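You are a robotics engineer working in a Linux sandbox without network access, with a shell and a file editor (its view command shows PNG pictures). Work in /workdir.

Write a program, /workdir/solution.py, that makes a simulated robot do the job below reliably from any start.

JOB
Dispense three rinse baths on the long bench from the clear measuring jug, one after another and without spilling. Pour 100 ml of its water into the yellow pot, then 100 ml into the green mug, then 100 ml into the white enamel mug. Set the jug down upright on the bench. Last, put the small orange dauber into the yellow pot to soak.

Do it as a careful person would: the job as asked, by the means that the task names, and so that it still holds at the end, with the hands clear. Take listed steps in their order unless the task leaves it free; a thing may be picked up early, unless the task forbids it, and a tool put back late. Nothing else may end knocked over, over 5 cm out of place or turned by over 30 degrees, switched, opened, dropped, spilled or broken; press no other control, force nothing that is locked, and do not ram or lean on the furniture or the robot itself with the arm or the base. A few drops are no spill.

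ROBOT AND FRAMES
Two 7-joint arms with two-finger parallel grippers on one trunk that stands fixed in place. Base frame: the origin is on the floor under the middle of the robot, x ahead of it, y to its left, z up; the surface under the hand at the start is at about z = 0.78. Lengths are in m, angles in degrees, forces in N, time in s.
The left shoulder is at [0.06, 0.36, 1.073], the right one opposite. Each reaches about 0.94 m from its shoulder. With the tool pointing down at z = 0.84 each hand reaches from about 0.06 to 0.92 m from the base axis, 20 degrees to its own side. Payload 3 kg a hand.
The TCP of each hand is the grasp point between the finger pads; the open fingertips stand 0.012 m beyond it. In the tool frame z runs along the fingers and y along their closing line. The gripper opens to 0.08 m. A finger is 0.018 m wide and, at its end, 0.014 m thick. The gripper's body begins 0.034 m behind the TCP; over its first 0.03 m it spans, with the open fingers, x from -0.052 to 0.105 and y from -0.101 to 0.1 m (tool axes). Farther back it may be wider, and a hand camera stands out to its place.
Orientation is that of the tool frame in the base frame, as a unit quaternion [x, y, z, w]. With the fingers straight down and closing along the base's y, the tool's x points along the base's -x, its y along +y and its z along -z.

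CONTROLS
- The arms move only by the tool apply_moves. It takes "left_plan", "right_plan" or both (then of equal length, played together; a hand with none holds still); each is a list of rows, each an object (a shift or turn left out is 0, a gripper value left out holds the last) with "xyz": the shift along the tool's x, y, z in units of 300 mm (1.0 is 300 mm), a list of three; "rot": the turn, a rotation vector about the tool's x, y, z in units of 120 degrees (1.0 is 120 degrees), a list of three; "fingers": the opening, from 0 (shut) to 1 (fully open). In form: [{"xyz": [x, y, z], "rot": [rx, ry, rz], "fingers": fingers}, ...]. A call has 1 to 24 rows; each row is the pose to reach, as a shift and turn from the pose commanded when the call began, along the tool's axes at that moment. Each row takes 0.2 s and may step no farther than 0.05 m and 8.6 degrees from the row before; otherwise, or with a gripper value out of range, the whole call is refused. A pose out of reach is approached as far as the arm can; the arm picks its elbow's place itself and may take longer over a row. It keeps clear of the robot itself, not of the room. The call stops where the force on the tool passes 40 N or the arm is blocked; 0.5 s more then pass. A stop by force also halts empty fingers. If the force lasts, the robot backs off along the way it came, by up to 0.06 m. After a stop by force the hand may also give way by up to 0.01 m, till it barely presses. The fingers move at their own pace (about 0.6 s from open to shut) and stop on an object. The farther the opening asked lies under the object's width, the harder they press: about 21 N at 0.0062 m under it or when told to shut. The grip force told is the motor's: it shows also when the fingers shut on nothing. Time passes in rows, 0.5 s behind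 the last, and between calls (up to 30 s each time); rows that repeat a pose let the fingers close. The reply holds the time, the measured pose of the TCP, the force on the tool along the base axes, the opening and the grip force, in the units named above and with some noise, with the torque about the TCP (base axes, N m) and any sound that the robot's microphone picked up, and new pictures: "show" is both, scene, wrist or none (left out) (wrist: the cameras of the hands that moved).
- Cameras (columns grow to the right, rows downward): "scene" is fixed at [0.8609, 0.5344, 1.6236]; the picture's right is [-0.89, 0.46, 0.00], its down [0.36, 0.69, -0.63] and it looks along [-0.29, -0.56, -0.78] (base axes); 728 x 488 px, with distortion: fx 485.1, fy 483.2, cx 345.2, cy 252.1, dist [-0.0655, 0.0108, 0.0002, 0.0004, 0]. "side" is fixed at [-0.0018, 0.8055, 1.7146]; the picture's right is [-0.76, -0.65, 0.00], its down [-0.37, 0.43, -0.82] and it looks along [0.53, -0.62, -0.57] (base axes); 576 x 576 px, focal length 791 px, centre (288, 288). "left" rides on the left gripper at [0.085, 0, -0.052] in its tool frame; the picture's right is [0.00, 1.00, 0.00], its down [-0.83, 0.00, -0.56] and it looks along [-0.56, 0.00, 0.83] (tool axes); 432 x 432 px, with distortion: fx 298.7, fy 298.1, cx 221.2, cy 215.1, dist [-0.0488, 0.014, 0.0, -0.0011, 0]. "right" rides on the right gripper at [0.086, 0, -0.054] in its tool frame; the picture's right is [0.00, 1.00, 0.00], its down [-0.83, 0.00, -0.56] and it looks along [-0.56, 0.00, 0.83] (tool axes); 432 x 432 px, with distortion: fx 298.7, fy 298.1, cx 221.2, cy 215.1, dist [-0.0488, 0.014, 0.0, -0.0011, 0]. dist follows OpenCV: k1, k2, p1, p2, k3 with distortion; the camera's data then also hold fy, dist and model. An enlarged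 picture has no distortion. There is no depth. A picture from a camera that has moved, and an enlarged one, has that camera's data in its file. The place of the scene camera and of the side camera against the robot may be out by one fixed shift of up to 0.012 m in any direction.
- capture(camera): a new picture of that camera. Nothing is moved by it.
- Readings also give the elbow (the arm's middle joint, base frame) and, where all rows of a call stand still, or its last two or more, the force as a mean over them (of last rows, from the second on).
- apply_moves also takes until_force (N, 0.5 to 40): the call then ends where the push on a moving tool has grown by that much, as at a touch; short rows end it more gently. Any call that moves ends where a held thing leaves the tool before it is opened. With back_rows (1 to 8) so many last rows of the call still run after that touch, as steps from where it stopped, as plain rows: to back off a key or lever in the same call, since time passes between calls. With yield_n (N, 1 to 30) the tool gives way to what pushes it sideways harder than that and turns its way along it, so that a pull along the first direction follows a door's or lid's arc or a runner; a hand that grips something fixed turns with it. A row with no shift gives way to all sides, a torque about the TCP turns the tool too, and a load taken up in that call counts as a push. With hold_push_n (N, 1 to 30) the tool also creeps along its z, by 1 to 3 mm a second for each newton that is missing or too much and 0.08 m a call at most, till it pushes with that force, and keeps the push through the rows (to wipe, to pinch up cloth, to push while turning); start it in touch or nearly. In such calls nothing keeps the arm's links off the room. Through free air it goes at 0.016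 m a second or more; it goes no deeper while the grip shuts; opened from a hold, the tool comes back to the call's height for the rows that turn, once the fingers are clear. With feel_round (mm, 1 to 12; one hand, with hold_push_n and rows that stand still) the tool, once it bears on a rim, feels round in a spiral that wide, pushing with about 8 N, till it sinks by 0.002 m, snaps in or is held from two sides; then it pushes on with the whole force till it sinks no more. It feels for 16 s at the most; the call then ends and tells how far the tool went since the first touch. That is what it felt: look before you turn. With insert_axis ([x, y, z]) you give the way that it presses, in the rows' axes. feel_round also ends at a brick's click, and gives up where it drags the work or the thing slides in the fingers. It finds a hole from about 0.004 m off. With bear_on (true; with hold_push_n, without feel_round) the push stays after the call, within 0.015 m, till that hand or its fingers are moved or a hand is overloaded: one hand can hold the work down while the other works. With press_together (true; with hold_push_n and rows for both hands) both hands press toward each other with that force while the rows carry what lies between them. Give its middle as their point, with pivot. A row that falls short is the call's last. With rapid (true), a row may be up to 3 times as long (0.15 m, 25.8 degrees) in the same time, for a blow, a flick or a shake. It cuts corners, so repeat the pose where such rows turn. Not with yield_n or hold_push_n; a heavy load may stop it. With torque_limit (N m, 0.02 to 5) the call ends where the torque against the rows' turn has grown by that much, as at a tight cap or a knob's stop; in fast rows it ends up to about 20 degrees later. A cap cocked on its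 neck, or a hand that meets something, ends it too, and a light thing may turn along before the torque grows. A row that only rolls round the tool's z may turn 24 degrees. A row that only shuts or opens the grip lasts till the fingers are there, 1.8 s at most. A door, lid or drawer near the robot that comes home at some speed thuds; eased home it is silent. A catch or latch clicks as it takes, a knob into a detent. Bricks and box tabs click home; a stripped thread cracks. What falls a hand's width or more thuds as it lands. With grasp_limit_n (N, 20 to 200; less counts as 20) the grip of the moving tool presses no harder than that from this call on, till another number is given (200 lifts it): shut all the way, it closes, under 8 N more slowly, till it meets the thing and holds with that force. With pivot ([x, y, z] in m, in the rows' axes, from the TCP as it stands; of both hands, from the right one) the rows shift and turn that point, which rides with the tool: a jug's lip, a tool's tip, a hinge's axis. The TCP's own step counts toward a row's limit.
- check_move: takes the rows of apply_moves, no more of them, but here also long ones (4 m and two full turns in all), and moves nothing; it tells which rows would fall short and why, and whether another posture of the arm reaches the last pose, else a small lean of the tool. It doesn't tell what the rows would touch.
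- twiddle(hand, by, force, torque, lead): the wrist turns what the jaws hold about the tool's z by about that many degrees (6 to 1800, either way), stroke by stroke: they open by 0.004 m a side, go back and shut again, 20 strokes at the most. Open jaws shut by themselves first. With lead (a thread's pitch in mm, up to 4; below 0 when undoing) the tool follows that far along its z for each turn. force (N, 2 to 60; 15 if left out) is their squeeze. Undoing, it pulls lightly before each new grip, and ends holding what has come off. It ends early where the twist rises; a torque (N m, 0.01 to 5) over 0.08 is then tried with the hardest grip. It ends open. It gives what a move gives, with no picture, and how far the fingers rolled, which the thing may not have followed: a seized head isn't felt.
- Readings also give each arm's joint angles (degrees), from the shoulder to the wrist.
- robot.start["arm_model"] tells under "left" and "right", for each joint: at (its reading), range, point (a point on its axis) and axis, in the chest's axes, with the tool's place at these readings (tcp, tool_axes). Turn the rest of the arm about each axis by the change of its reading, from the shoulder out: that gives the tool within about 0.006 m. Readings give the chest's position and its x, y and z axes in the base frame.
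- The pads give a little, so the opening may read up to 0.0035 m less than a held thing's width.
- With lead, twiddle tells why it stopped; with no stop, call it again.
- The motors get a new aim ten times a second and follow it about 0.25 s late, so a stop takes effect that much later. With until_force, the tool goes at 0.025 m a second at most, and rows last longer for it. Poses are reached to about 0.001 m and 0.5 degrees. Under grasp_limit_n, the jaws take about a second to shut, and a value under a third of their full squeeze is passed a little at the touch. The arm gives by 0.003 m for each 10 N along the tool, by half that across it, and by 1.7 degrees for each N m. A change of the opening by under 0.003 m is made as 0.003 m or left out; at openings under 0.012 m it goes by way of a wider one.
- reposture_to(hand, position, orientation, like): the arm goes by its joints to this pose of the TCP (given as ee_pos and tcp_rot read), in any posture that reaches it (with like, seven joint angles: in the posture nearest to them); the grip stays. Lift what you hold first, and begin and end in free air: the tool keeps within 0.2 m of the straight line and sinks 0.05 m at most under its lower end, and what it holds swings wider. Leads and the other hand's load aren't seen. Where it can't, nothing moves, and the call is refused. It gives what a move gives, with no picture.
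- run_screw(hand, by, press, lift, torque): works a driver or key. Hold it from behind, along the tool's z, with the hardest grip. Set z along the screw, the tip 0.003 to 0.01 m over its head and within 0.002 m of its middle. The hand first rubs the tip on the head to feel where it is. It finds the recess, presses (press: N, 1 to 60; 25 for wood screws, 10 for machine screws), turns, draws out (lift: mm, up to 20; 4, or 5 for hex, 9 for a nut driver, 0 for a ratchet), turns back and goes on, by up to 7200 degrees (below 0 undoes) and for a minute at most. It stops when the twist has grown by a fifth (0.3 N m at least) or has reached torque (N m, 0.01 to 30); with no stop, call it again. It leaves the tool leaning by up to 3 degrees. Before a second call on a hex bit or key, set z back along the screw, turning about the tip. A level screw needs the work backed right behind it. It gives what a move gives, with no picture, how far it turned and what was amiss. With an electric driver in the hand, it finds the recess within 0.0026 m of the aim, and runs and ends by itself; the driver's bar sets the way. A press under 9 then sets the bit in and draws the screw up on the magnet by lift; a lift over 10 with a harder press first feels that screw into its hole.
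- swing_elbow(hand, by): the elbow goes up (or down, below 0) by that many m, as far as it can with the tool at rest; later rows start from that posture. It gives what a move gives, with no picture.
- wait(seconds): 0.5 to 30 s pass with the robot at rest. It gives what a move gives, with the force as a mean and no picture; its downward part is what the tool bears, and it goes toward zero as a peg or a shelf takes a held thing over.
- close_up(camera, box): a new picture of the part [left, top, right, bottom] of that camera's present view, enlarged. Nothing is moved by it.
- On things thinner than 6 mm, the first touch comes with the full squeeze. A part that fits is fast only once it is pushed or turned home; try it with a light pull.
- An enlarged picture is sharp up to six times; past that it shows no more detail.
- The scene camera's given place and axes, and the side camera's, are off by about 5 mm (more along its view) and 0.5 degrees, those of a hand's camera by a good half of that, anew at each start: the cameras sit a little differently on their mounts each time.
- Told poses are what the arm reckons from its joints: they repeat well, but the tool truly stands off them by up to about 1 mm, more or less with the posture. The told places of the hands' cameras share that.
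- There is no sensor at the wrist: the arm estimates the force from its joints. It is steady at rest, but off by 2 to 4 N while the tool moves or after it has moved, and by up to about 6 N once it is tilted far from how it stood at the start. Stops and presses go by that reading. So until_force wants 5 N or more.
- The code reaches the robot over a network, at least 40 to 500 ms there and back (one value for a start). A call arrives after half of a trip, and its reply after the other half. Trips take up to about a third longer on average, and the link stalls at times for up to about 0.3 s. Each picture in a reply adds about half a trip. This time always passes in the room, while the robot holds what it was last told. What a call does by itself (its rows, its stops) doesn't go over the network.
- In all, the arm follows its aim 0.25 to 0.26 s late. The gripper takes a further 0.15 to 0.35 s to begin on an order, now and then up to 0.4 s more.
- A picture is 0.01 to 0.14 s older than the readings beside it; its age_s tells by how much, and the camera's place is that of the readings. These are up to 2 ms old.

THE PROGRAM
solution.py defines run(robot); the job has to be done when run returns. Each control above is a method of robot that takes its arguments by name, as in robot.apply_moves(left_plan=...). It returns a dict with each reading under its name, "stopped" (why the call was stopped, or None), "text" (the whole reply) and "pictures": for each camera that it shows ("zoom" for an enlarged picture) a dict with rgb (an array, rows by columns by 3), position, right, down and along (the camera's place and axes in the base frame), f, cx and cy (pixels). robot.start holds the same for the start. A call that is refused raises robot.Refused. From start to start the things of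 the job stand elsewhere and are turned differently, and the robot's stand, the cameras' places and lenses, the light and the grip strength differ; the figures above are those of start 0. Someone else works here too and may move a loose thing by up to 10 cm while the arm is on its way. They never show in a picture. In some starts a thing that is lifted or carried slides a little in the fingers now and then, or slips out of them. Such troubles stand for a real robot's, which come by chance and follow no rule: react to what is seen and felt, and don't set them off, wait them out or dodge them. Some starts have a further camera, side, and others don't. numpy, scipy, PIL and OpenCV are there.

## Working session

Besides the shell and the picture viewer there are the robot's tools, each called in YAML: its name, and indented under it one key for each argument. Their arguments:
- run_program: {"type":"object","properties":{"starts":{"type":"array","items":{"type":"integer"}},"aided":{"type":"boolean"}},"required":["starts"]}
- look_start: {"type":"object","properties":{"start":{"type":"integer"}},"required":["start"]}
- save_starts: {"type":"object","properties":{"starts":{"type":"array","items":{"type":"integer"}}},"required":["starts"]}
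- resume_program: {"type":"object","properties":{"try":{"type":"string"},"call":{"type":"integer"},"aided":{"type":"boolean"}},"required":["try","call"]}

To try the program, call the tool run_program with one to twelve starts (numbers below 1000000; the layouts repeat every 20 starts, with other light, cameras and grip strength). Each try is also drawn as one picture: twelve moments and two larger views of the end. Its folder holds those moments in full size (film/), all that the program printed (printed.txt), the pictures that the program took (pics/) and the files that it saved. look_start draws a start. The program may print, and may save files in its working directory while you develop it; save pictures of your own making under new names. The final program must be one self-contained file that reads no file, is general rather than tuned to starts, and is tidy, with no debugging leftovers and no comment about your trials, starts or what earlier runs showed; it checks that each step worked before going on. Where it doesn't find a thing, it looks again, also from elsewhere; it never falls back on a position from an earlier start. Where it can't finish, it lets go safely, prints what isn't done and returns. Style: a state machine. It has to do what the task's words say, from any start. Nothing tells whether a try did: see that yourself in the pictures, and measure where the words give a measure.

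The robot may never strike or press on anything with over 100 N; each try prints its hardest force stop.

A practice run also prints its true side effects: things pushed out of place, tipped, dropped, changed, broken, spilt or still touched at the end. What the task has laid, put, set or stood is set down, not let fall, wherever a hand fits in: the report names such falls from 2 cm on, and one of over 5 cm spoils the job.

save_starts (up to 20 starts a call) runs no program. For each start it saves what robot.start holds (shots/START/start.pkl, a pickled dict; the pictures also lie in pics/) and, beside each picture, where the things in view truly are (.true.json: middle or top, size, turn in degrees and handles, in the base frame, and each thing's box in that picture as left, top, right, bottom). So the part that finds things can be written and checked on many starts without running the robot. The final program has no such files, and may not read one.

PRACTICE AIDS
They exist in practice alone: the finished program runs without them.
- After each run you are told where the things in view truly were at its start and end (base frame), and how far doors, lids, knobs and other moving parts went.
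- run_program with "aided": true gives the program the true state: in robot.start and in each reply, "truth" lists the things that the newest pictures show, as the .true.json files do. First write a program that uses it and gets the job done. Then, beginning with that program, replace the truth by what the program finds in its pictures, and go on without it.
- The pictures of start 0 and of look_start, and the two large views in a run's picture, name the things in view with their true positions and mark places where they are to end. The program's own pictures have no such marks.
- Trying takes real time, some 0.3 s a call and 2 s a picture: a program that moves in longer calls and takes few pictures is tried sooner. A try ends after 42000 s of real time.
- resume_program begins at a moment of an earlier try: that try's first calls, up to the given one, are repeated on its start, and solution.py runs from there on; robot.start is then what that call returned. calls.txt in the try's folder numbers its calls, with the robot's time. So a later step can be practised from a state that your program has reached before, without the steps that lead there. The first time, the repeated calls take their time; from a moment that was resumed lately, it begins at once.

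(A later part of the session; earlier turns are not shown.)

```bash
cd /workdir; cat src/s4_find.py src/s5_arm.py
```

```text
from s2_shapes import *  # BUILD-DROP
from s3_view import *  # BUILD-DROP


# ---------------------------------------------------------------- outlines

def cone_sides(eye, foot, slope, heights):
    """The two straight outlines of a cone round the z axis, as seen from the eye."""
    facing = np.degrees(np.arctan2(eye[1], eye[0]))
    aside = np.degrees(np.arccos(np.clip((foot + slope * eye[2]) / np.hypot(eye[0], eye[1]), -1, 1)))
    return [ring(foot + slope * heights, heights, facing + sign * aside) for sign in (1, -1)]


def strap_sides(eye, line, thickness, width):
    """The two outlines of a straight, flat strap in the x-z plane, as seen from the eye."""
    normal = np.cross(unit(line[-1] - line[0]), [0, 1, 0])
    sight = line - eye
    thick, wide = thickness * sight[:, 1:2], -width * (sight @ normal)[:, None]
    offset = (thickness * thick * normal + width * wide * [0, 1, 0]) / np.hypot(thick, wide)
    return [line + offset, line - offset]


def shoreline(pose, level):
    """Where level water meets the jug's wall, in the jug's frame."""
    angles, heights = np.arange(0, 360, 4), level
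    for _ in range(3):
        points = ring(jug_inner(heights), heights, angles)
        heights = level - points[:, :2] @ pose[2, :2] / pose[2, 2]
    return points


def outline(thing, pose, view, level=None):
    """The curves by which a cup or the jug is fitted; the jug's water line comes last."""
    eye = carried(inverse(pose), view.eye[None])[0]
    angles = np.arange(-180, 180, 4)
    if thing == JUG:
        facing = np.degrees(np.arctan2(eye[1], eye[0]))
        ridges = [ring(JUG_RIM + spout(JUG_HEIGHT, angles), JUG_HEIGHT, angles)]
        edges = [ring(jug_inner(JUG_FLOOR), JUG_FLOOR, facing + np.arange(-75, 76, 4))]
        edges += cone_sides(eye, jug_outer(0), jug_outer(1) - jug_outer(0), np.linspace(0.03, 0.11, 14))
        edges += strap_sides(eye, HANDLE_BAR, 0.0037, 0.0105) + strap_sides(eye, HANDLE_TOP, 0.0054, 0.0105)
        edges += [] if level is None else [shoreline(pose, level)]
    else:
        ridges, edges = [], [ring(*thing.seam, angles[::2])]
        wall = min(thing.rim, thing.seam[0] + 0.0015) if thing != ENAMEL else thing.foot
        edges += cone_sides(eye, thing.foot, (wall - thing.foot) / thing.height, np.linspace(0.015, 0.065, 8))
    return [(carried(pose, c), True) for c in ridges] + [(carried(pose, c), False) for c in edges]


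def fit_standing(views, thing, pose):
    """A standing cup's or the jug's pose, fitted from near by, and how well its rim shows at best."""
    def placed(numbers):
        return pose @ shift(*numbers[:2]) @ turn(z=numbers[2])

    numbers, support = fit_edges(views, lambda numbers, view: outline(thing, placed(numbers), view), np.zeros(3),
                                 [0.01, 0.01, 5 if thing == JUG else 1e-3], [0.003, 0.002, 0.0015, 0.001, 0.001, 0.001])
    return placed(numbers), support[:, 0].max()


def fit_swivels(views, things):
    """How each hand camera is turned on its mount, from seeing the same things from several places."""
    cameras, things = list(SIDES), {thing: pose for thing, pose in things.items() if thing != DAUBER}
    pivot = shift(0, 0.035, 0.09)       # the fingertips, which calibration has already put right

    def swivel(numbers, camera):
        return pivot @ turn(*numbers[3 * cameras.index(camera):][:3]) @ inverse(pivot)

    def model(numbers, view):
        seen = view.pose @ inverse(view.pose @ swivel(numbers, view.camera))
        return [curve for (thing, pose), (x, y) in zip(things.items(), numbers[6:].reshape(-1, 2))
                for curve in outline(thing, seen @ shift(x, y) @ pose, view)[:1 if thing == JUG else 3]]

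    doubt = [0.4, 0.4, 0.15] * 2 + [0.004] * 2 * len(things)
    numbers, _ = fit_edges(views, model, np.zeros(len(doubt)), doubt, [0.005, 0.004, 0.003, 0.002, 0.002] + [0.001] * 4)
    return {camera: swivel(numbers, camera) for camera in cameras}


def level_evidence(views, pose, levels):
    """For each level, how clearly the views show a water line there."""
    lines = np.stack([carried(pose, shoreline(pose, level)) for level in levels])
    evidence = 0
    for view in views:
        pixels = view.pixels(lines)
        normals = unit(np.gradient(pixels, axis=1))[..., ::-1] * [-1, 1]
        across, along = (np.linalg.norm(sampled(view.tone, pixels + step) - sampled(view.tone, pixels - step), axis=2) ** 2
                         for step in (normals, normals[..., ::-1] * [-1, 1]))
        shown = view.shows(pixels)
        evidence = evidence + (shown * (across - along) / (across + along + 0.08 ** 2)).sum(1) / (shown.sum(1) + 10)
    return evidence / len(views)


def find_level(views, pose, expected=None):
    levels = np.arange(JUG_FLOOR + 0.002, 0.1, 0.0003)
    evidence = level_evidence(views, pose, levels)
    if expected is not None:
        evidence = evidence * np.exp(-0.5 * ((levels - expected) / 0.012) ** 2)
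    else:
        evidence = evidence * (levels > 0.02)
    return levels[evidence.argmax()]


def fit_held(views, pose, level=None, loose=False):
    """The jug's pose from close by, its level if one is given to start from, and how well each curve shows."""
    pivot = shift(-0.06, 0, 0.117)

    def placed(numbers):
        return pose @ pivot @ nudge(numbers) @ inverse(pivot)

    def model(numbers, view):
        return outline(JUG, placed(numbers), view, None if level is None else level + numbers[6])

    doubt = [0.002, 0.003, 0.003, 3, 3, 2] if loose else [0.0003] * 3 + [0.3] * 3
    widths = [0.003, 0.003, 0.002, 0.0015] * loose + [0.001, 0.0007, 0.0005, 0.0004, 0.0003, 0.0003]
    numbers, support = fit_edges(views, model, np.zeros(7), doubt + [0.002], widths)
    return placed(numbers), level and level + numbers[6], support.max(0)


def track_held(views, pose):
    """The held jug's pose and how well it shows. It is taken to have slid only where that fits clearly better."""
    (kept, _, support), (slid, _, other) = (fit_held(views, pose, loose=loose) for loose in (False, True))
    return (slid, other.mean()) if other.mean() > support.mean() + 0.06 else (kept, support.mean())


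# ---------------------------------------------------------------- finding the things

GRID = 0.0015
MOVED_AT_MOST = 0.125      # how far from its last known place a thing is sought


def annulus(inner, outer):
    """An averaging kernel on the search grid, and the doubled direction of each of its cells."""
    x, y = np.meshgrid(*[np.arange(-int(outer / GRID) - 1, int(outer / GRID) + 2) * GRID] * 2, indexing='ij')
    radius = np.hypot(x, y)
    kernel = np.clip(np.minimum(radius - inner, outer - radius) / GRID + 0.5, 0, 1)
    return (kernel / kernel.sum()).astype(np.float32), (2 * np.arctan2(y, x)).astype(np.float32)


def rim_scores(view, thing, xs, ys, partly):
    """For each place on the grid, how much the view looks like the rim of that cup or of the jug there.

    With `partly`, a rim that runs out of the picture is judged by the part that shows.
    """
    radius, height = (JUG_RIM, JUG_HEIGHT) if thing == JUG else thing.seam
    tone, shown = view.plan(view.tone, xs, ys, height)
    dx, dy = np.gradient(tone, axis=(0, 1))
    power = (dx * dx + dy * dy).sum(2) + (0.03 if thing == JUG else 0.07) ** 2
    kernel, doubled = annulus(radius - 0.0025, radius + 0.0025)
    score = (cv2.filter2D((dx * dx - dy * dy).sum(2) / power * shown, -1, kernel * np.cos(doubled))
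             + cv2.filter2D(2 * (dx * dy).sum(2) / power * shown, -1, kernel * np.sin(doubled)))
    if partly:
        score /= np.maximum(cv2.filter2D(shown.astype(np.float32), -1, kernel), 0.5)

    def share(colour, inner, outer):
        return cv2.filter2D(view.plan(view.coloured(colour), xs, ys, height)[0] * shown, -1, annulus(inner, outer)[0])

    if thing == POT:
        return score * share('yellow', 0, 0.034)
    if thing == MUG:
        return score * share('pale', 0.02, 0.034) * np.minimum(share('green', 0.04, 0.05) / 0.15, 1)
    if thing == ENAMEL:
        return score * share('pale', 0.025, 0.04) * np.maximum(1 - 1.5 * share('green', 0.04, 0.047), 0)
    return score


def find_rim(views, thing, room, near=None, within=np.inf):
    """The likeliest place of a cup or the jug, on the whole bench or near a pose, with each view's score."""
    low, high = np.array([room.edge + 0.01, -0.38]), np.array([room.edge + BENCH_DEPTH - 0.06, 0.4])
    if near is not None:
        low, high = near[:2, 3] - within, near[:2, 3] + within
    border = 45
    xs, ys = (np.arange(a - border * GRID, b + border * GRID, GRID) for a, b in zip(low, high))
    scores = np.maximum([rim_scores(view, thing, xs, ys, within < 0.02) for view in views], 0)
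    nearby = maximum_filter(scores, (1, 5, 5))[:, border:-border, border:-border]
    total = nearby.sum(0) + 0.2 * scores.sum(0)[border:-border, border:-border]
    xs, ys = xs[border:-border], ys[border:-border]
    for other, pose in room.things.items():
        if other not in (thing, DAUBER):
            total[np.hypot(xs[:, None] - pose[0, 3], ys - pose[1, 3]) < 0.06] = 0
    i, j = np.unravel_index(total.argmax(), total.shape)
    return xs[i], ys[j], nearby[:, i, j]


def find_yaw(views, thing, x, y):
    """How a mug or the jug is turned: its handle shows as a bar that differs from both its sides."""
    if thing == JUG:
        line, aside = lattice(np.linspace(-0.066, -0.09, 8), [0], [0.135]), 0.016
    else:
        angles = np.radians(np.linspace(70, 0, 8))
        line = np.stack([0.047 + (thing.handle - 0.051) * np.cos(angles), 0 * angles,
                         0.052 + (thing.height - 0.06) * np.sin(angles)], 1)
        aside = 0.012
    yaws = np.arange(0, 360, 2)
    poses = np.stack([standing(x, y, yaw) for yaw in yaws])
    score = 0
    for view in views:
        middle, left, right = (sampled(view.tone, view.pixels(carried(poses, line + [0, offset, 0])))
                               for offset in (0, aside, -aside))
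        contrast = np.minimum(np.linalg.norm(middle - left, axis=2), np.linalg.norm(middle - right, axis=2))
        contrast = np.maximum(contrast - 0.5 * np.linalg.norm(left - right, axis=2), 0)
        pixels = view.pixels(carried(poses, line))
        fitting = 1 if thing == JUG else sampled(view.coloured('green' if thing == MUG else 'pale'), pixels)
        score = score + (contrast / (contrast + 0.3) * (0.1 + 0.9 * fitting) * view.shows(pixels)).mean(1)
        if thing == JUG:        # the spout lies opposite
            angles = np.arange(-16, 17, 4)
            tip, inside, outside = (sampled(view.tone.mean(2), view.pixels(carried(poses, ring(
                JUG_RIM + spout(JUG_HEIGHT, angles) + offset, JUG_HEIGHT, angles)))) for offset in (0, -0.004, 0.004))
            score = score + 2 * np.clip(tip - (inside + outside) / 2, -0.15, 0.15).mean(1)
    return yaws[gaussian_filter1d(score, 1.5, mode='wrap').argmax()]


def overlap(view, orange, pose):
    """How well the dauber in that pose covers the orange around it (0 to 1), and the middle of its image."""
    pixels = view.pixels(carried(pose, np.maximum(DAUBER_HULL, [-1, -1, 0.005])))
    drawn = np.zeros(orange.shape, np.uint8)
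    cv2.fillConvexPoly(drawn, cv2.convexHull((16 * pixels).astype(np.int32)), 1, shift=4)
    if not drawn.any():
        return 0.0, pixels.mean(0)
    reach = 2 * int(0.02 * view.scale(pose[:3, 3])) + 1
    either = np.maximum(drawn, orange * cv2.dilate(drawn, np.ones((reach, reach), np.uint8)))
    return (drawn * orange).sum() / either.sum(), np.argwhere(drawn).mean(0)[::-1]


def find_dauber(views, room, known=None):
    """The dauber's likeliest pose, standing or lying, with each view's score; near the known pose and like it."""
    oranges = [view.coloured('orange') for view in views]
    best, best_scores = None, np.zeros(len(views))
    for view, orange in zip(views, oranges):
        count, labels, stats, middles = cv2.connectedComponentsWithStats(orange.astype(np.uint8))
        for blob in range(1, count):
            place = view.spot(middles[blob], 0.02)
            area = stats[blob, cv2.CC_STAT_AREA] / view.scale(place) ** 2
            if not (1.5e-4 < area < 2e-3 and 0 < place[0] - room.edge < BENCH_DEPTH and abs(place[1]) < 0.39):
                continue
            length = np.linalg.eigh(np.cov(np.argwhere(labels == blob).T))[1][::-1, 1]
            length = view.spot(middles[blob] + length, 0.02) - place
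            lying = standing(*place[:2], np.degrees(np.arctan2(length[1], length[0])), 0.0105) @ turn(y=90) @ shift(z=-0.029)
            for pose, height in ((standing(*place[:2]), 0.029), (lying, 0.0105)):
                if known is not None and (apart(pose, known) > MOVED_AT_MOST or abs(tilt(pose) - tilt(known)) > 45):
                    continue
                for _ in range(2):
                    pose = shift(*view.spot(middles[blob], height) - view.spot(overlap(view, orange, pose)[1], height)) @ pose
                scores = np.array([overlap(*pair, pose)[0] for pair in zip(views, oranges)])
                if scores.sum() + scores.max() > best_scores.sum() + best_scores.max():
                    best, best_scores = pose, scores
    return best, best_scores
from s2_shapes import *  # BUILD-DROP


# ---------------------------------------------------------------- the arms

ROW_SHIFT, ROW_TURN, MAX_ROWS = 0.3, 120, 24       # the units of a row, and the rows in a call
LINK_RADIUS = 0.075


class Stopped(Exception):
    """A move did not get to its end."""


def sweep(start, goals, fractions, long_way=False):
    """Poses on the straight way from start to each goal, turning about the vertical one way or the other."""
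    begin, ends = Rotation.from_matrix(start[:3, :3]), Rotation.from_matrix(goals[:, :3, :3])
    change = (ends * begin.inv()).as_quat()
    spin = wrapped(2 * np.degrees(np.arctan2(change[:, 2], change[:, 3])))
    lean = (begin.inv() * Rotation.from_rotvec(-spin[:, None] * UP, degrees=True) * ends).as_rotvec()
    spin = spin - np.copysign(360, spin) * long_way
    poses = np.tile(np.eye(4), (len(goals), len(fractions), 1, 1))
    for k, part in enumerate(fractions):
        spun = Rotation.from_rotvec(part * spin[:, None] * UP, degrees=True)
        poses[:, k, :3, :3] = (spun * begin * Rotation.from_rotvec(part * lean)).as_matrix()
        poses[:, k, :3, 3] = start[:3, 3] + part * (goals[:, :3, 3] - start[:3, 3])
    return poses


def eased(rows):
    """Fractions of a move, one for each row, that start and end gently."""
    return (1 - np.cos(np.linspace(0, np.pi, rows + 1)[1:])) / 2


class Chain:
    """The kinematics of one arm, for many postures at once."""

    def __init__(self, model, chest):
        self.zero = np.array(model['at'])
        self.points = np.array(model['point']) + chest
        self.axes = unit(np.array(model['axis']))
        self.crossing = np.cross(np.eye(3), self.axes[:, None])
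        self.tool = framed(np.array(model['tcp']) + chest, *np.array(model['tool_axes']))
        self.limits = np.array(model['range'], float)
        self.limits[3] = 26, 168        # the controller neither stretches nor folds the elbow further

    def forward(self, joints):
        """The tool's pose, and a point on each joint's axis with that axis."""
        link = np.tile(np.eye(4), (len(joints), 1, 1))
        points, axes = np.empty((2, len(joints), 7, 3))
        for i, angle in enumerate(np.radians(joints - self.zero).T[:, :, None, None]):
            points[:, i] = link[:, :3, :3] @ self.points[i] + link[:, :3, 3]
            axes[:, i] = link[:, :3, :3] @ self.axes[i]
            move = np.tile(np.eye(4), (len(joints), 1, 1))
            cross = self.crossing[i]
            move[:, :3, :3] += np.sin(angle) * cross + (1 - np.cos(angle)) * (cross @ cross)
            move[:, :3, 3] = self.points[i] - move[:, :3, :3] @ self.points[i]
            link = link @ move
        return link @ self.tool, points, axes

    def follow(self, joints, paths):
        """Track paths by the least joint motion, as the arm does: postures, links and the worst miss."""
        joints = np.tile(joints, (len(paths), 1))
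        postures, links, miss = [], [], np.zeros(len(paths))
        for goals in np.swapaxes(paths, 0, 1):
            for _ in range(4):
                tool, points, axes = self.forward(joints)
                twist = goals[:, :3, :3] @ np.swapaxes(tool[:, :3, :3], 1, 2)
                twist = (twist - np.swapaxes(twist, 1, 2))[:, [2, 0, 1], [1, 2, 0]] / 2
                error = np.hstack([goals[:, :3, 3] - tool[:, :3, 3], 0.3 * twist])
                effect = np.concatenate([np.cross(axes, tool[:, None, :3, 3] - points), 0.3 * axes], 2)
                step = effect @ np.linalg.solve(np.swapaxes(effect, 1, 2) @ effect + 2e-4 * np.eye(6), error[..., None])
                joints = joints + np.clip(np.degrees(step[..., 0]), -25, 25)
            miss = np.maximum(miss, np.linalg.norm(error, axis=1))
            postures.append(joints)
            wrist = tool[:, :3, 3] - 0.21 * tool[:, :3, 2]
            links.append(np.stack([points[:, 3], (points[:, 3] + points[:, 5]) / 2, points[:, 5], wrist], 1))
        return np.stack(postures, 1), np.stack(links, 1), miss


class Arm:
    """One arm. `pose` is where the tool has been told to be, `measured` where it says it is."""

    def __init__(self, robot, side, room):
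        self.robot, self.side, self.room = robot, side, room
        self.chain = Chain(robot.start['arm_model'][side], np.array(robot.start['chest position']))
        self.shoulder = self.chain.points[0]
        self.read(robot.start)
        self.pose = self.measured

    def read(self, reply):
        self.measured = shift(*reply[f'{self.side}_ee_pos'])
        self.measured[:3, :3] = Rotation.from_quat(reply[f'{self.side}_tcp_rot']).as_matrix()
        self.joints = np.array(reply[f'{self.side}_joint angles'])
        self.opening = reply[f'{self.side}_opening']

    def plan(self, poses, **fingers):
        rows, last = [], np.zeros(3)
        for step in inverse(self.pose) @ np.asarray(poses):
            vector = rotation_vector(step)
            if np.linalg.norm(vector - last) > 180:     # keep turning on past a half turn
                vector = vector - 360 * unit(vector)
            rows.append(dict(xyz=(step[:3, 3] / ROW_SHIFT).tolist(), rot=(vector / ROW_TURN).tolist(), **fingers))
            last = vector
        return {f'{self.side}_plan': rows}

    def play(self, poses, opening=None, **options):
        """Run through the poses, one a row."""
        fingers = {} if opening is None else {'fingers': float(np.clip(opening / MAX_OPENING, 0, 1))}
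        for first in range(0, len(poses), MAX_ROWS):
            part = poses[first:first + MAX_ROWS]
            reply = self.robot.apply_moves(**self.plan(part, **fingers), **options)
            self.read(reply)
            short = f'{self.side} hand out of reach' in reply['text']
            self.pose = self.measured if reply['stopped'] or short else part[-1]
            if reply['stopped'] or short:
                raise Stopped(reply['stopped'] or 'out of reach')

    def glide(self, goal, long_way=False, step=0.04, swing=7.5, **options):
        """Go straight to the goal, by no more than that step and swing in a row."""
        start = self.pose
        probe = sweep(start, goal[None], [0.01], long_way)[0, 0]
        rows = 50 * np.pi * max(np.linalg.norm(probe[:3, 3] - start[:3, 3]) / step,
                                np.linalg.norm(rotation_vector(inverse(start) @ probe)) / swing)
        calls = int(rows // MAX_ROWS) + 1
        for call in range(calls):
            fractions = (call + eased(int(rows / calls) + 1)) / calls
            self.play(sweep(start, goal[None], fractions, long_way)[0], **options)

    def repose(self, goal):
        """Go to the goal by the joints, into the posture nearest to the one at the start."""
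        self.read(self.robot.reposture_to(
            hand=self.side, position=goal[:3, 3].tolist(), like=self.robot.start[f'{self.side}_joint angles'],
            orientation=Rotation.from_matrix(goal[:3, :3]).as_quat().tolist()))
        self.pose = self.measured

    def touch(self, goal):
        """Go slowly toward the goal; tells whether something was met on the way."""
        try:
            self.glide(goal, step=0.004, until_force=8)
        except Stopped:
            return True
        return False

    def set_fingers(self, opening):
        self.play([self.pose], opening)
        self.rest(0.5)

    def rest(self, seconds):
        self.read(self.robot.wait(seconds=seconds))

    def rate(self, errands, hull=HAND_HULL, without=(), margin=0.006):
        """Rate errands: rows of tool poses, each begun by a straight way from here to its first pose.

        Gives the cost of each (infinite where it cannot be done), whether its first turn goes the long
        way round, and its whole path. `hull` holds points of the hand and its load, in the tool frame.
        """
        ways = [sweep(self.pose, errands[:, 0], np.arange(1, 10) / 10, long_way) for long_way in (False, True)]
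        paths = np.concatenate([np.concatenate([way, errands], 1) for way in ways])
        postures, links, miss = self.chain.follow(self.joints, paths)
        slack = np.minimum(postures - self.chain.limits[:, 0], self.chain.limits[:, 1] - postures)[:, 1:].min((1, 2))
        sound = (miss < 0.004) & (slack > 2)
        gap = np.full(len(paths), -1.0)
        if sound.any():
            gap[sound] = np.minimum(self.room.gap(carried(paths[sound, 1:], hull), without).min((1, 2)),
                                    self.room.gap(links[sound, 1:]).min((1, 2)) - LINK_RADIUS)
        travel = np.abs(np.diff(postures, axis=1)).max(2).sum(1)
        cost = travel / 300 + 3 * np.exp(-np.maximum(slack, 0) / 10) + 3 * np.exp(-np.maximum(gap, 0) / 0.01)
        cost = np.where(gap > margin, cost, np.inf).reshape(2, -1)
        long_way = cost.argmin(0)
        return cost.min(0), long_way.astype(bool), paths.reshape(2, *cost.shape[1:], -1, 4, 4)[long_way, range(len(errands))]

    def after(self, path):
        """This arm as it would be at the end of the path."""
        arm = copy.copy(self)
        arm.pose, arm.joints = path[-1], self.chain.follow(self.joints, path[None])[0][0, -1]
        return arm

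    def accepts(self, path):
        """Whether the robot itself finds that it can follow the path."""
        picks = np.unique(np.linspace(0, len(path) - 1, MAX_ROWS).round().astype(int))
        return 'fall short' not in self.robot.check_move(**self.plan(path[picks]))['text']

    def choose(self, errands, costs=0.0, **options):
        """The best errand that can be done: its index and the way round to it, or None."""
        ratings, long_way, paths = self.rate(np.asarray(errands), **options)
        ratings = ratings + costs
        for index in np.argsort(ratings)[:8]:
            if np.isfinite(ratings[index]) and self.accepts(paths[index]):
                return index, long_way[index]
        return None
```

```bash
cd /workdir; cat src/s6_pour.py src/s7_eyes.py
```

```text
from s5_arm import *  # BUILD-DROP


# ---------------------------------------------------------------- pouring

DOSE = 100
CARRY = 0.13        # how high over the bench the jug's bottom travels
READY = 10          # how far short of its brim the jug is tipped for a last look
ROW_TIME = 0.2


def outflow(volume, tilts):
    """What runs out while the jug goes through these tilts, one a row. The spout acts as a weir."""
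    left = volume
    for angle in np.interp(np.arange(0, len(tilts) - 1, 0.25), range(len(tilts)), tilts):
        left -= ROW_TIME / 4 * 0.48 * max(angle - brim_tilt(left) - 1.4, 0) ** 2
    return volume - left


def dosing_tilts(volume, dose):
    """The tilts, one for each row of a single call, that let the dose run out at an even flow."""
    start = brim_tilt(volume) - 3
    drained = brim_tilt(volume - dose * np.clip(np.arange(-3, 18) / 17, 0, 1)) - brim_tilt(volume)

    def tilts(lead):
        rise = start + drained + lead * np.append(eased(6), np.ones(15))
        return np.append(rise, rise[-1] - [4, 11, 18])

    return tilts(brentq(lambda lead: outflow(volume, tilts(lead)) - dose, 0, 30))


class Pour:
    """One way to tip the jug over a cup: its lip sinks toward the cup's middle as the tilt grows.

    The spout points to `yaw`. While the jug is still upright, its lip stands `ahead` beyond the cup.
    """
    TILTS = np.arange(0, 91, 3.0)
    TIPPED = np.stack([turn(y=angle) @ shift(*-LIP) for angle in TILTS])

    def __init__(self, room, cup, volume, yaw, ahead):
        self.frame = standing(*room.things[cup][:2, 3], yaw, cup.height)
        self.ready = brim_tilt(volume) - READY
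        self.deepest = min(brim_tilt(volume - DOSE) + 12, 88)
        self.forward = ahead * np.maximum(1 - self.TILTS / (self.ready + READY - 2), 0) - 0.006
        poses = self.frame @ np.stack([shift(x) for x in self.forward]) @ self.TIPPED
        needed = np.maximum(room.lift(carried(poses, JUG_HULL), 0.008), 0.015)
        needed = np.maximum.accumulate(needed[::-1])[::-1]
        self.height = needed + np.maximum(1 - self.TILTS / self.ready, 0) * (CARRY + JUG_HEIGHT - cup.height - needed[0])
        fall = np.interp(self.ready + READY + 2, self.TILTS, self.height)
        self.cost = 100 * max(fall - 0.022, 0) + 2 * ahead if fall < 0.06 else np.inf

    def jug(self, tilts):
        """The jug's pose at each of the tilts."""
        forward, height = (np.interp(tilts, self.TILTS, values) for values in (self.forward, self.height))
        return np.stack([self.frame @ shift(x, 0, z) @ turn(y=angle) @ shift(*-LIP)
                         for x, z, angle in zip(forward, height, tilts)])


def ways_to_pour(room, cup, volume, watcher):
    """The pours into that cup, each with the jug's poses from upright to its deepest tilt, and their costs.

    Pours toward the watching hand cost less, since the jug does not hide the cup from it.
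    """
    pours = [Pour(room, cup, volume, yaw, ahead) for yaw in range(0, 360, 15) for ahead in (0, 0.1, 0.2)]
    sight = unit((watcher - room.things[cup])[:2, 3])
    costs = [pour.cost + 3 * max(0.5 - sight @ pour.frame[:2, 0], 0) for pour in pours]
    return pours, np.stack([pour.jug(np.linspace(0, pour.deepest, 10)) for pour in pours]), costs


# ---------------------------------------------------------------- grips and places

# A grip is the tool's pose in the frame of the thing.
POURING_GRIPS = [shift(-0.078, 0, 0.117) @ turn(z=flip) @ FINGERS_DOWN for flip in (90, -90)]
RIM_GRIPS = [turn(z=side) @ shift(0.057, 0, 0.119) @ turn(z=flip) @ FINGERS_DOWN
             for side in (60, 90, 120, -60, -90, -120) for flip in (90, -90)]
DAUBER_HAND = dict(hull=hand_hull(0.054), without=(DAUBER,), margin=0.002)
CAREFULLY = dict(step=0.03, swing=6)
HOVER = 0.15        # how high over a grip the hand travels


def laden(grip):
    """The arguments by which an arm rates errands with the jug in that grip."""
    return dict(hull=np.vstack([HAND_HULL, carried(inverse(grip), JUG_HULL)]), without=(JUG,), margin=0.004)


def down_to(tool):
    """The errand from hovering over a tool pose down to it."""
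    return np.stack([shift(z=height) @ tool for height in np.linspace(HOVER, 0, 6)])


def jug_places(room, to_grip_anew):
    """The likeliest free places for the jug, with their costs. Mid-bench is best, clear of pot and dauber."""
    xs, ys, yaws = lattice(room.edge + np.arange(0.09, 0.45, 0.025), np.arange(-0.24, 0.28, 0.03), range(-180, 180, 30)).T
    places = np.stack([standing(*place) for place in zip(xs, ys, yaws)])
    gap = room.gap(carried(places, JUG_HULL[JUG_HULL[:, 2] < 0.03]) + [0, 0, 0.01], (JUG,)).min(1)
    costs = 3 * np.exp(-gap / 0.02)
    if to_grip_anew:
        handles = (places @ POURING_GRIPS[0])[:, :2, 3]
        costs += abs(yaws) / 90 + 40 * np.maximum(np.hypot(handles[:, 0] - 0.06, abs(handles[:, 1]) + 0.36) - 0.66, 0)
    else:
        costs += 150 * (np.maximum(abs(xs - room.middle) - 0.13, 0) + np.maximum(abs(ys) - 0.12, 0))
        for thing in (POT, DAUBER):
            costs += 20 * np.maximum(0.19 - apart(places, room.things[thing]), 0)
    best = np.argsort(np.where(gap > 0.015, costs, np.inf))[:150]
    return places[best], costs[best]


def gauging_poses(room, grip, watcher):
    """Tool poses in which both hands see the carried jug against bare bench, the watcher from the side; and costs."""
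    places = lattice(room.edge + np.arange(0.0, 0.4, 0.04), np.arange(-0.28, 0.3, 0.04), range(0, 360, 15))
    jugs = np.stack([standing(*place, CARRY) for place in places])
    camera = watcher @ CAMERA
    sight = inverse(jugs) @ camera[:, 3]
    picture = carried(inverse(camera), jugs[:, :3, 3] + 0.07 * UP)
    level = np.hypot(sight[:, 0], sight[:, 1])
    sound = ((abs(sight[:, 0]) < 0.5 * level) & (level > 0.3) & (np.hypot(picture[:, 0], picture[:, 1]) < 0.4 * picture[:, 2])
             & (picture[:, 1] < 0.12 * picture[:, 2]))
    jugs, costs = jugs[sound], (8 * level + 4 * abs(sight[:, 0]))[sound]
    points = carried(jugs, np.vstack([ring(0.05, np.array([[0.0], [0.05]]), np.arange(0, 360, 30)), HANDLE_BAR[:5:2]]))
    for eye, weight in (((jugs @ grip @ CAMERA)[:, None, :3, 3], 5), (camera[:3, 3], 10)):
        for height in (0.0, 0.07):
            behind = eye + (points - eye) * (eye[..., 2:] - BENCH_Z - height) / (eye - points)[..., 2:]
            gap = np.minimum(room.gap(behind, (JUG,)), behind[..., 0] - room.edge)
            costs = costs + weight * np.clip(1 - gap / 0.025, 0, 1).mean(1)
    return jugs @ grip, costs


def dauber_grips(room):
    """The likeliest grips near the dauber's top that let it hang below the fingers, with their costs."""
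    pose = room.things[DAUBER]
    if tilt(pose) > 45:
        leans = np.array([35, 45])
        return np.stack([shift(-0.007, 0, 0.043) @ turn(y=90 + lean) @ turn(z=180) for lean in leans]), leans / 30
    yaws, leans, heights = lattice(range(0, 360, 10), [0, 8, -8, 17, -17, 30, -30, 45, -45], [0.051, 0.055]).T
    grips = np.stack([shift(z=height) @ turn(z=yaw) @ FINGERS_DOWN @ turn(y=lean)
                      for yaw, lean, height in zip(yaws, leans, heights)])
    gap = room.gap(carried(pose @ grips, DAUBER_HAND['hull']), (DAUBER,)).min(1)
    costs = abs(leans) / 20 + 400 * (heights - heights.min()) + 10 * np.exp(-gap / 0.005)
    best = np.argsort(costs)[:220]
    return grips[best], costs[best]


def dips(pot, grip, opening):
    """Tool poses that hold the dauber as deep in the pot as the fingers fit, with their costs."""
    dauber = carried(inverse(grip), DAUBER_HULL)
    tools, costs = [], []
    for lean in (0, 10, -10, 20, -20, 30, -30):
        tool = FINGERS_DOWN @ turn(y=lean)
        points = carried(tool, np.vstack([dauber, hand_hull(opening)]))
        for depth in np.arange(0.03, -0.012, -0.001):
            middle, radius = cv2.minEnclosingCircle(points[points[:, 2] < depth, :2].astype(np.float32))
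            if radius < POT.mouth - 0.002:
                tool = shift(-middle[0], -middle[1], POT.height - depth) @ tool
                tools += [standing(*pot[:2, 3], yaw) @ tool for yaw in range(0, 360, 15)]
                costs += [200 * carried(tool, dauber)[:, 2].min()] * 24
                break
    return tools, np.array(costs)
from s4_find import *  # BUILD-DROP


# ---------------------------------------------------------------- looking

def looking(eye, target, downward):
    """The tool pose that puts the hand's camera at the eye, aimed at the target."""
    along = unit(np.subtract(target, eye))
    down = unit(downward - along * (along @ downward))
    return framed(eye, np.cross(down, along), down, along) @ inverse(CAMERA)


class Eyes:
    """The two hand cameras. What they show of the things is kept in the room."""

    def __init__(self, robot, room, arms):
        self.robot, self.room = robot, room
        self.mounts = {side: calibrate(robot.start['pictures'][side], arm.measured) for side, arm in arms.items()}
        self.calibrated = False

    def view(self, side):
        return View(self.robot.capture(camera=side)['pictures'][side], self.mounts[side], side)

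    def enlarged(self, view, points):
        """A close-up of the part of a present view that holds the points."""
        pixels = np.clip(view.pixels(points), 0, view.size)
        half = min(np.ptp(pixels, axis=0).max() / 2 + 10, view.size.min() / 2)
        middle = np.clip((pixels.min(0) + pixels.max(0)) / 2, half, view.size - half)
        box = np.concatenate([middle - half, middle + half]).round().astype(int).tolist()
        picture = self.robot.close_up(camera=view.camera, box=box)['pictures']['zoom']
        return View(picture, self.mounts[view.camera], view.camera)

    def swivel(self, views):
        """Finish the cameras' calibration from views of the things as they now stand."""
        views = views + [View(self.robot.start['pictures'][side], self.mounts[side], side) for side in SIDES]
        for side, swivel in fit_swivels(views, self.room.things).items():
            self.mounts[side] = self.mounts[side] @ swivel
            for view in views:
                if view.camera == side:
                    view.pose = view.told @ self.mounts[side]
        self.calibrated = True

    def sight_round(self, thing, views, known):
        """A cup's or the jug's pose, near the known one or else anywhere, and the views that show it."""
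        if known is not None:
            x, y, scores = find_rim(views, thing, self.room, known, 0.012)
        if known is not None and scores.max() > 0.3:
            yaw = heading(known)
        else:
            x, y, scores = find_rim(views, thing, self.room, known, MOVED_AT_MOST)
            if scores.max() < 0.48:
                return None, []
            yaw = 0 if thing == POT else find_yaw(views, thing, x, y)
        views = [view for view, score in zip(views, scores) if score > 0.3]
        return fit_standing(views, thing, standing(x, y, yaw))[0], views

    def sight_dauber(self, views, known):
        pose, scores = find_dauber(views, self.room, known)
        return (pose, [view for view, score in zip(views, scores) if score > 0.6]) if scores.max() > 0.72 else (None, [])

    def locate(self, thing, views, afresh=False):
        """Bring a thing's pose up to date; tells whether the views show it."""
        known = None if afresh else self.room.things.get(thing)
        pose, views = self.sight_dauber(views, known) if thing == DAUBER else self.sight_round(thing, views, known)
        if pose is None:
            return False
        distance = min(apart(view.pose, pose) for view in views)
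        if known is None or distance < 0.35 or apart(pose, known) > (0.04 if thing == DAUBER else 0.01) * distance:
            self.room.things[thing] = pose
        return True
```

```bash
cd /workdir; cat src/s8_job.py
```

```text
from s6_pour import *  # BUILD-DROP
from s7_eyes import *  # BUILD-DROP


# ---------------------------------------------------------------- the job

class State(Enum):
    SURVEY = auto()
    TAKE_JUG = auto()
    FETCH_JUG = auto()
    GAUGE = auto()
    POUR = auto()
    SET_DOWN = auto()
    TAKE_DAUBER = auto()
    SOAK = auto()
    CHECK = auto()
    RECOVER = auto()
    GIVE_UP = auto()
    DONE = auto()


class Job:
    """The state machine. Each state is the method of the same name, which returns the next state."""
    MAX_STEPS, MAX_SETBACKS = 70, 10

    def __init__(self, robot):
        self.room = Room(find_bench([View(robot.start['pictures'][side]) for side in SIDES]))
        self.arms = {side: Arm(robot, side, self.room) for side in SIDES}
        self.eyes = Eyes(robot, self.room, self.arms)
        self.refused = robot.Refused
        self.arm = self.held = self.grip = None     # the arm at work, what it holds and how
        self.upright = np.eye(4)                    # corrects what its camera tells of the held jug
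        self.volume = 450.0                         # the water in the jug; nominal until it is gauged
        self.due = list(CUPS)                       # the cups that still wait for water
        self.bath = 0.0                             # the water in the first of them
        self.tipped = None                          # the tilts of a dose that is not yet gauged
        self.offsets = [0.0]                        # how much farther than reckoned the doses ran, as tilts
        self.jug_down = self.soaking = False

    # ------------------------------------------------------------ moving and looking

    def other(self, arm):
        return self.arms['left' if arm.side == 'right' else 'right']

    def travel(self, arm, goals, costs=0.0, **options):
        """Go to the best of the goals; tells whether there was one."""
        choice = arm.choose([[goal] for goal in goals], costs, **options)
        if choice:
            arm.glide(goals[choice[0]], choice[1], **(CAREFULLY if 'hull' in options else {}))
        return bool(choice)

    def parking(self, arm):
        """Poses out of the way beside the work, with the camera on it; the best comes first."""
        side = SIDES[arm.side]
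        return [looking([min(0.34, self.room.edge + 0.04) + x, (0.52 + y) * side, 1.28 + z],
                        [self.room.middle, 0.02 * side, 0.82], UP)
                for x, y, z in ((0, 0, 0), (0.05, 0, 0.05), (0.05, -0.05, 0.05), (0, 0.05, 0))]

    def park(self, arm):
        if not self.travel(arm, self.parking(arm), 3 * np.arange(4)):
            arm.repose(shift(0.4, 0.4 * SIDES[arm.side], 1.2) @ FINGERS_DOWN)
            self.travel(arm, self.parking(arm), 3 * np.arange(4))

    def overlook(self, arm, x, y, height=1.35):
        """Put the camera high over that place; tells whether the arm could."""
        eye = np.array([x, y, height])
        home = (arm.shoulder - eye) * [1, 1, 0]
        turns = np.array([0, 45, -45, 90, -90])
        goals = [looking(eye, [x + 0.02, y / 2, 0.8], turn(z=angle)[:3, :3] @ home) for angle in turns]
        return self.travel(arm, goals, abs(turns) / 10)

    def look(self):
        """Bring all that stands on the bench up to date; gives the things seen and the working hand's view."""
        self.arm.rest(0.5)
        views = {side: self.eyes.view(side) for side in SIDES}
        loose = [thing for thing in THINGS if thing != self.held]
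        return [thing for thing in loose if self.eyes.locate(thing, list(views.values()))], views[self.arm.side]

    def moved(self, layout, things=THINGS, by=0.012):
        return any(apart(self.room.things[thing], layout[thing]) > by for thing in things if thing != self.held)

    def grasp(self, arm, thing, grip, long_way, widths):
        """Come down on a thing, looking again at each stage, and close the fingers on it."""
        if self.arm not in (None, arm):
            self.park(self.arm)
        self.arm, layout = arm, dict(self.room.things)
        arm.glide(shift(z=HOVER) @ layout[thing] @ grip, long_way, opening=min(widths[1] + 0.028, MAX_OPENING))
        for height in (0.055, 0.0):
            seen, view = self.look()
            if thing not in seen or self.moved(layout):
                raise Stopped(f'things have moved near the {thing}')
            goal = shift(z=height) @ self.room.things[thing] @ grip
            if height:
                arm.glide(goal, step=0.025)
            elif arm.touch(goal):
                raise Stopped(f'the hand met something on its way down to the {thing}')
        if thing == JUG:
            self.take_reference(self.room.things[JUG])
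        arm.set_fingers(0)
        if not widths[0] < arm.opening < widths[1]:
            raise Stopped(f'the fingers missed the {thing}')
        self.held, self.grip, self.widths = thing, grip, widths
        arm.glide(shift(z=0.015) @ arm.pose, step=0.005)
        self.check_hold()
        arm.glide(shift(z=CARRY if thing == JUG else HOVER) @ goal, step=0.025)
        self.check_hold()

    def check_hold(self):
        if self.arm.opening < self.widths[0]:
            raise Stopped(f'the {self.held} has left the fingers')

    def jug_views(self, pose):
        """The working hand's view of the jug in that pose, and a close-up of its lower part."""
        view = self.eyes.view(self.arm.side)
        lower = carried(pose, JUG_HULL[JUG_HULL[:, 2] < 0.075])
        return [view, self.eyes.enlarged(view, lower[view.shows(view.pixels(lower))])]

    def take_reference(self, pose):
        """The jug still stands on the bench, so whatever tilt the camera shows of it is the camera's error."""
        self.arm.rest(0.5)
        seen, support = track_held(self.jug_views(pose), pose)
        if support < 0.3 or apart(seen, pose) > 0.008:
            raise Stopped('the jug is not between the fingers')
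        self.upright = inverse(seen) @ standing(*(seen @ [0, 0, 0.1, 1])[:2], heading(seen))

    def prospect(self, arm, grip):
        """What it costs to take the jug by that grip and to pour what is due, and the way round to it."""
        errand = down_to(self.room.things[JUG] @ grip)
        (cost,), (long_way,), (path,) = arm.rate(errand[None], without=(JUG,))
        if not np.isfinite(cost):
            return np.inf, long_way
        arm, watcher = arm.after(np.concatenate([path, errand[::-1]])), self.parking(self.other(arm))[0]
        for later, cup in enumerate(self.due):
            _, jugs, costs = ways_to_pour(self.room, cup, self.volume - later * DOSE, watcher)
            ratings, _, paths = arm.rate(jugs @ grip, **laden(grip))
            best = np.argmin(ratings + costs)
            if not np.isfinite(ratings[best] + costs[best]):
                return (cost + 20 * (len(self.due) - later) if later else np.inf), long_way
            cost += ratings[best] + costs[best]
            arm = arm.after(paths[best, :-len(jugs[best]) + 1])
        return cost, long_way

    # ------------------------------------------------------------ the states

    def survey(self):
        """Find all things from above, from further places if need be, and park both hands."""
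        missing, views = [thing for thing in THINGS if not (thing == DAUBER and self.soaking)], []
        for x, y in ((0.02, 0.17), (-0.1, 0.2), (0.12, 0.17), (0.02, 0.3)):
            for side, arm in self.arms.items():
                self.overlook(arm, self.room.middle + x, y * SIDES[side])
            arm.rest(0.5)
            latest = [self.eyes.view(side) for side in SIDES]
            missing = [thing for thing in missing if not self.eyes.locate(thing, latest, afresh=True)]
            views += latest
            if not missing:
                break
        for arm in self.arms.values():
            self.park(arm)
        if missing:
            raise Failure(f'cannot find the {" or the ".join(map(str, missing))}')
        if not self.eyes.calibrated:
            arm.rest(0.5)
            self.eyes.swivel(views + [self.eyes.view(side) for side in SIDES])
            for thing in THINGS:
                self.eyes.locate(thing, views, afresh=True)
        self.arm = None
        return State.TAKE_DAUBER if self.jug_down and not self.due else State.TAKE_JUG

    def take_jug(self):
        """Take the jug by the arm and the grip that suit the pours best."""
        options = [(*self.prospect(arm, grip), arm, grip) for arm in self.arms.values() for grip in POURING_GRIPS]
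        cost, long_way, arm, grip = min(options, key=lambda option: option[0])
        if not np.isfinite(cost):
            return State.FETCH_JUG
        self.grasp(arm, JUG, grip, long_way, (0.043, 0.054))
        return State.GAUGE

    def fetch_jug(self):
        """The jug cannot be taken for pouring where it stands: take it by its rim, to move it."""
        errands = [down_to(self.room.things[JUG] @ grip) for grip in RIM_GRIPS]
        for arm in sorted(self.arms.values(), key=lambda arm: np.linalg.norm(self.room.things[JUG][:3, 3] - arm.shoulder)):
            choice = arm.choose(errands, without=(JUG,))
            if choice:
                self.grasp(arm, JUG, RIM_GRIPS[choice[0]], choice[1], (0.001, 0.01))
                return State.SET_DOWN
        raise Failure('the jug is out of reach')

    def gauge(self):
        """Measure how the jug hangs in the fingers and how much water it holds, and book the last dose."""
        watcher = self.other(self.arm)
        self.travel(self.arm, *gauging_poses(self.room, self.grip, watcher.pose), **laden(self.grip))
        self.arm.rest(1.5)
        self.check_hold()
        pose = self.arm.measured @ inverse(self.grip) @ inverse(self.upright)
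        views = self.jug_views(pose)
        self.eyes.enlarged(self.eyes.view(watcher.side), carried(pose, JUG_HULL))
        expected = None if self.tipped is None else level_of(self.volume - outflow(self.volume, self.tipped))
        pose, support = track_held(views, pose)
        pose, level, support = fit_held(views, pose, find_level(views, pose, expected))
        self.grip = inverse(pose @ self.upright) @ self.arm.measured
        volume = volume_below(level)
        if self.tipped is not None:
            dose = self.volume - volume
            self.offsets.append(brentq(lambda extra: outflow(self.volume, self.tipped + extra) - max(dose, 0.1), -20, 20))
            self.bath, self.tipped = self.bath + dose, None
            if self.bath > DOSE - 7:
                print(f'{self.due.pop(0)}: {self.bath:.0f} ml')
                self.bath = 0.0
        self.volume = volume
        return State.POUR if self.due else State.SET_DOWN

    def pour(self):
        """Carry the jug to the next cup, make sure of that cup's place, and tip out what it still lacks."""
        arm, cup, grip, layout = self.arm, self.due[0], self.grip, dict(self.room.things)
        pours, jugs, costs = ways_to_pour(self.room, cup, self.volume, self.other(arm).pose)
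        choice = arm.choose(jugs @ grip, costs, **laden(grip))
        if not choice:
            return State.SET_DOWN
        pour = pours[choice[0]]
        arm.glide(pour.jug([0])[0] @ grip, choice[1], **CAREFULLY)
        self.look()
        if self.moved(layout, by=0.008):
            return State.POUR
        try:
            arm.play(pour.jug(pour.ready * eased(16)) @ grip)
            seen, view = self.look()
            self.check_hold()
            if self.moved(layout, [cup]):
                return State.POUR
            grip = grip @ inverse(arm.measured) @ arm.pose      # the arm gives under the load
            self.tipped = dosing_tilts(self.volume, DOSE - self.bath) - np.mean(self.offsets)
            arm.play(pour.jug(pour.ready + (self.tipped[0] - pour.ready) * eased(6)) @ grip)
            arm.play(pour.jug(self.tipped) @ grip)
        finally:
            arm.play(pour.jug(tilt(arm.pose @ inverse(grip)) * (1 - eased(18))) @ grip)
        return State.GAUGE

    def set_down(self):
        """Stand the jug on a free place: for good, or to grip it anew."""
        arm, layout = self.arm, dict(self.room.things)
        places, costs = jug_places(self.room, bool(self.due))
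        choice = arm.choose([down_to(place @ self.grip) for place in places], costs, **laden(self.grip))
        if not choice:
            raise Failure('there is no place for the jug')
        goal = places[choice[0]] @ self.grip
        arm.glide(shift(z=CARRY) @ goal, choice[1], **CAREFULLY)
        self.look()
        self.check_hold()
        if self.moved(layout):
            return State.SET_DOWN
        self.room.things[JUG] = places[choice[0]]
        self.put_down()
        if JUG not in self.look()[0]:
            raise Stopped('the jug does not show where it was set down')
        self.jug_down = not self.due
        return State.TAKE_DAUBER if self.jug_down else State.TAKE_JUG

    def put_down(self):
        """Lower what is held, from above its place, until the bench bears it; then let go."""
        arm, goal = self.arm, self.room.things[self.held] @ self.grip
        arm.glide(shift(z=0.065) @ goal, step=0.025)
        arm.touch(shift(z=-0.005) @ goal)
        if arm.measured[2, 3] > goal[2, 3] + 0.015:
            raise Stopped(f'the {self.held} met something over the bench')
        self.let_go(min(arm.opening + 0.03, MAX_OPENING))

    def let_go(self, opening):
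        self.arm.set_fingers(opening)
        self.held = None
        self.arm.glide(shift(z=HOVER) @ self.arm.pose, step=0.025)

    def take_dauber(self):
        """Take the dauber with the arm that reaches both it and the pot best."""
        dauber, options = self.room.things[DAUBER], []
        grips, costs = dauber_grips(self.room)
        errands = np.stack([down_to(dauber @ grip) for grip in grips])
        for arm in self.arms.values():
            ratings, long_way, paths = arm.rate(errands, **DAUBER_HAND)
            for index in np.argsort(ratings + costs)[:3]:
                if np.isfinite(ratings[index]):
                    tools, depths = dips(self.room.things[POT], grips[index], 0.025)
                    later = arm.after(np.concatenate([paths[index], errands[index, ::-1]]))
                    onward = later.rate(np.stack([down_to(tool) for tool in tools]), without=(DAUBER, POT))[0] + depths
                    options.append((ratings[index] + costs[index] + onward.min(), arm, grips[index], long_way[index]))
        cost, arm, grip, long_way = min(options, key=lambda option: option[0], default=(np.inf, None, None, None))
        if not np.isfinite(cost):
            raise Failure('no arm can bring the dauber to the pot')
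        self.grasp(arm, DAUBER, grip, long_way, (0.012, 0.026))
        return State.SOAK

    def soak(self):
        """Lower the dauber into the pot as far as the fingers fit, and let it go."""
        arm, layout = self.arm, dict(self.room.things)
        opening = arm.opening + 0.005
        tools, costs = dips(layout[POT], self.grip, opening)
        choice = arm.choose([down_to(tool) for tool in tools], costs, without=(DAUBER, POT))
        if not choice:
            raise Failure('the pot is out of reach')
        goal = tools[choice[0]]
        for height in (0.12, 0.075):
            arm.glide(shift(z=height) @ goal, choice[1] and height > 0.1, step=0.03)
            seen, _ = self.look()
            self.check_hold()
            if POT not in seen or self.moved(layout):
                arm.glide(shift(z=0.12) @ goal)
                return State.SOAK
            goal = shift(*(self.room.things[POT] - layout[POT])[:3, 3]) @ tools[choice[0]]
        arm.touch(goal)
        self.let_go(opening)
        return State.CHECK

    def check(self):
        """Look into the pot for the dauber."""
        pot = self.room.things[POT]
        eye = pot[:3, 3] + [0, 0, 0.36]
        home = (self.arm.shoulder - eye) * [1, 1, 0]
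        self.travel(self.arm, [looking(eye, pot[:3, 3], turn(z=angle)[:3, :3] @ home) for angle in range(0, 360, 30)])
        _, view = self.look()
        xs, ys = (pot[axis, 3] + np.arange(-0.03, 0.0301, 0.001) for axis in (0, 1))
        self.soaking = view.plan(view.coloured('orange'), xs, ys, 0.04)[0].sum() > 80
        if not self.soaking:
            raise Stopped('the dauber does not show in the pot')
        self.park(self.arm)
        return State.DONE

    def recover(self):
        """After a setback: rise clear, and take up the job from what is still in the hand."""
        arm = self.arm
        if arm is None:
            return State.SURVEY
        if self.held and arm.opening > self.widths[0]:
            arm.glide(shift(z=max(BENCH_Z + 0.25 - arm.pose[2, 3], 0.01)) @ arm.pose, step=0.025)
            return State.SOAK if self.held == DAUBER else State.GAUGE if arm.opening > 0.02 else State.SET_DOWN
        arm.set_fingers(min(arm.opening + 0.02, MAX_OPENING))
        self.held = None
        arm.glide(shift(z=max(BENCH_Z + 0.27 - arm.pose[2, 3], 0.01)) @ arm.pose, step=0.025)
        self.park(arm)
        return State.SURVEY

    def give_up(self):
        """Put back what is in the hand, and tell what is not done."""
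        undone = [f'the bath in the {cup}' for cup in self.due]
        undone += ['setting the jug down'] * (not self.jug_down) + ['soaking the dauber'] * (not self.soaking)
        print('Not done:', ', '.join(undone) or 'moving the hands clear')
        with contextlib.suppress(Stopped, self.refused):
            if self.held:
                above = shift(z=HOVER) @ self.room.things[self.held] @ self.grip
                self.arm.glide(shift(z=max(above[2, 3] - self.arm.pose[2, 3], 0.001)) @ self.arm.pose, **CAREFULLY)
                self.travel(self.arm, [above], **laden(self.grip) if self.held == JUG else DAUBER_HAND)
                self.put_down()
            for arm in self.arms.values():
                self.park(arm)
        return State.DONE


def run(robot):
    job, state, setbacks = Job(robot), State.SURVEY, 0
    for step in itertools.count():
        if state is State.DONE:
            break
        try:
            state = getattr(job, state.name.lower())()
        except (Stopped, robot.Refused) as trouble:
            print(f'{state.name}: {trouble}')
            setbacks += 1
            state = State.RECOVER if setbacks < job.MAX_SETBACKS else State.GIVE_UP
        except (Failure, ValueError) as failure:
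            print(f'{state.name}: {failure}')
            state = State.GIVE_UP
        if step == job.MAX_STEPS:
            state = State.GIVE_UP
```

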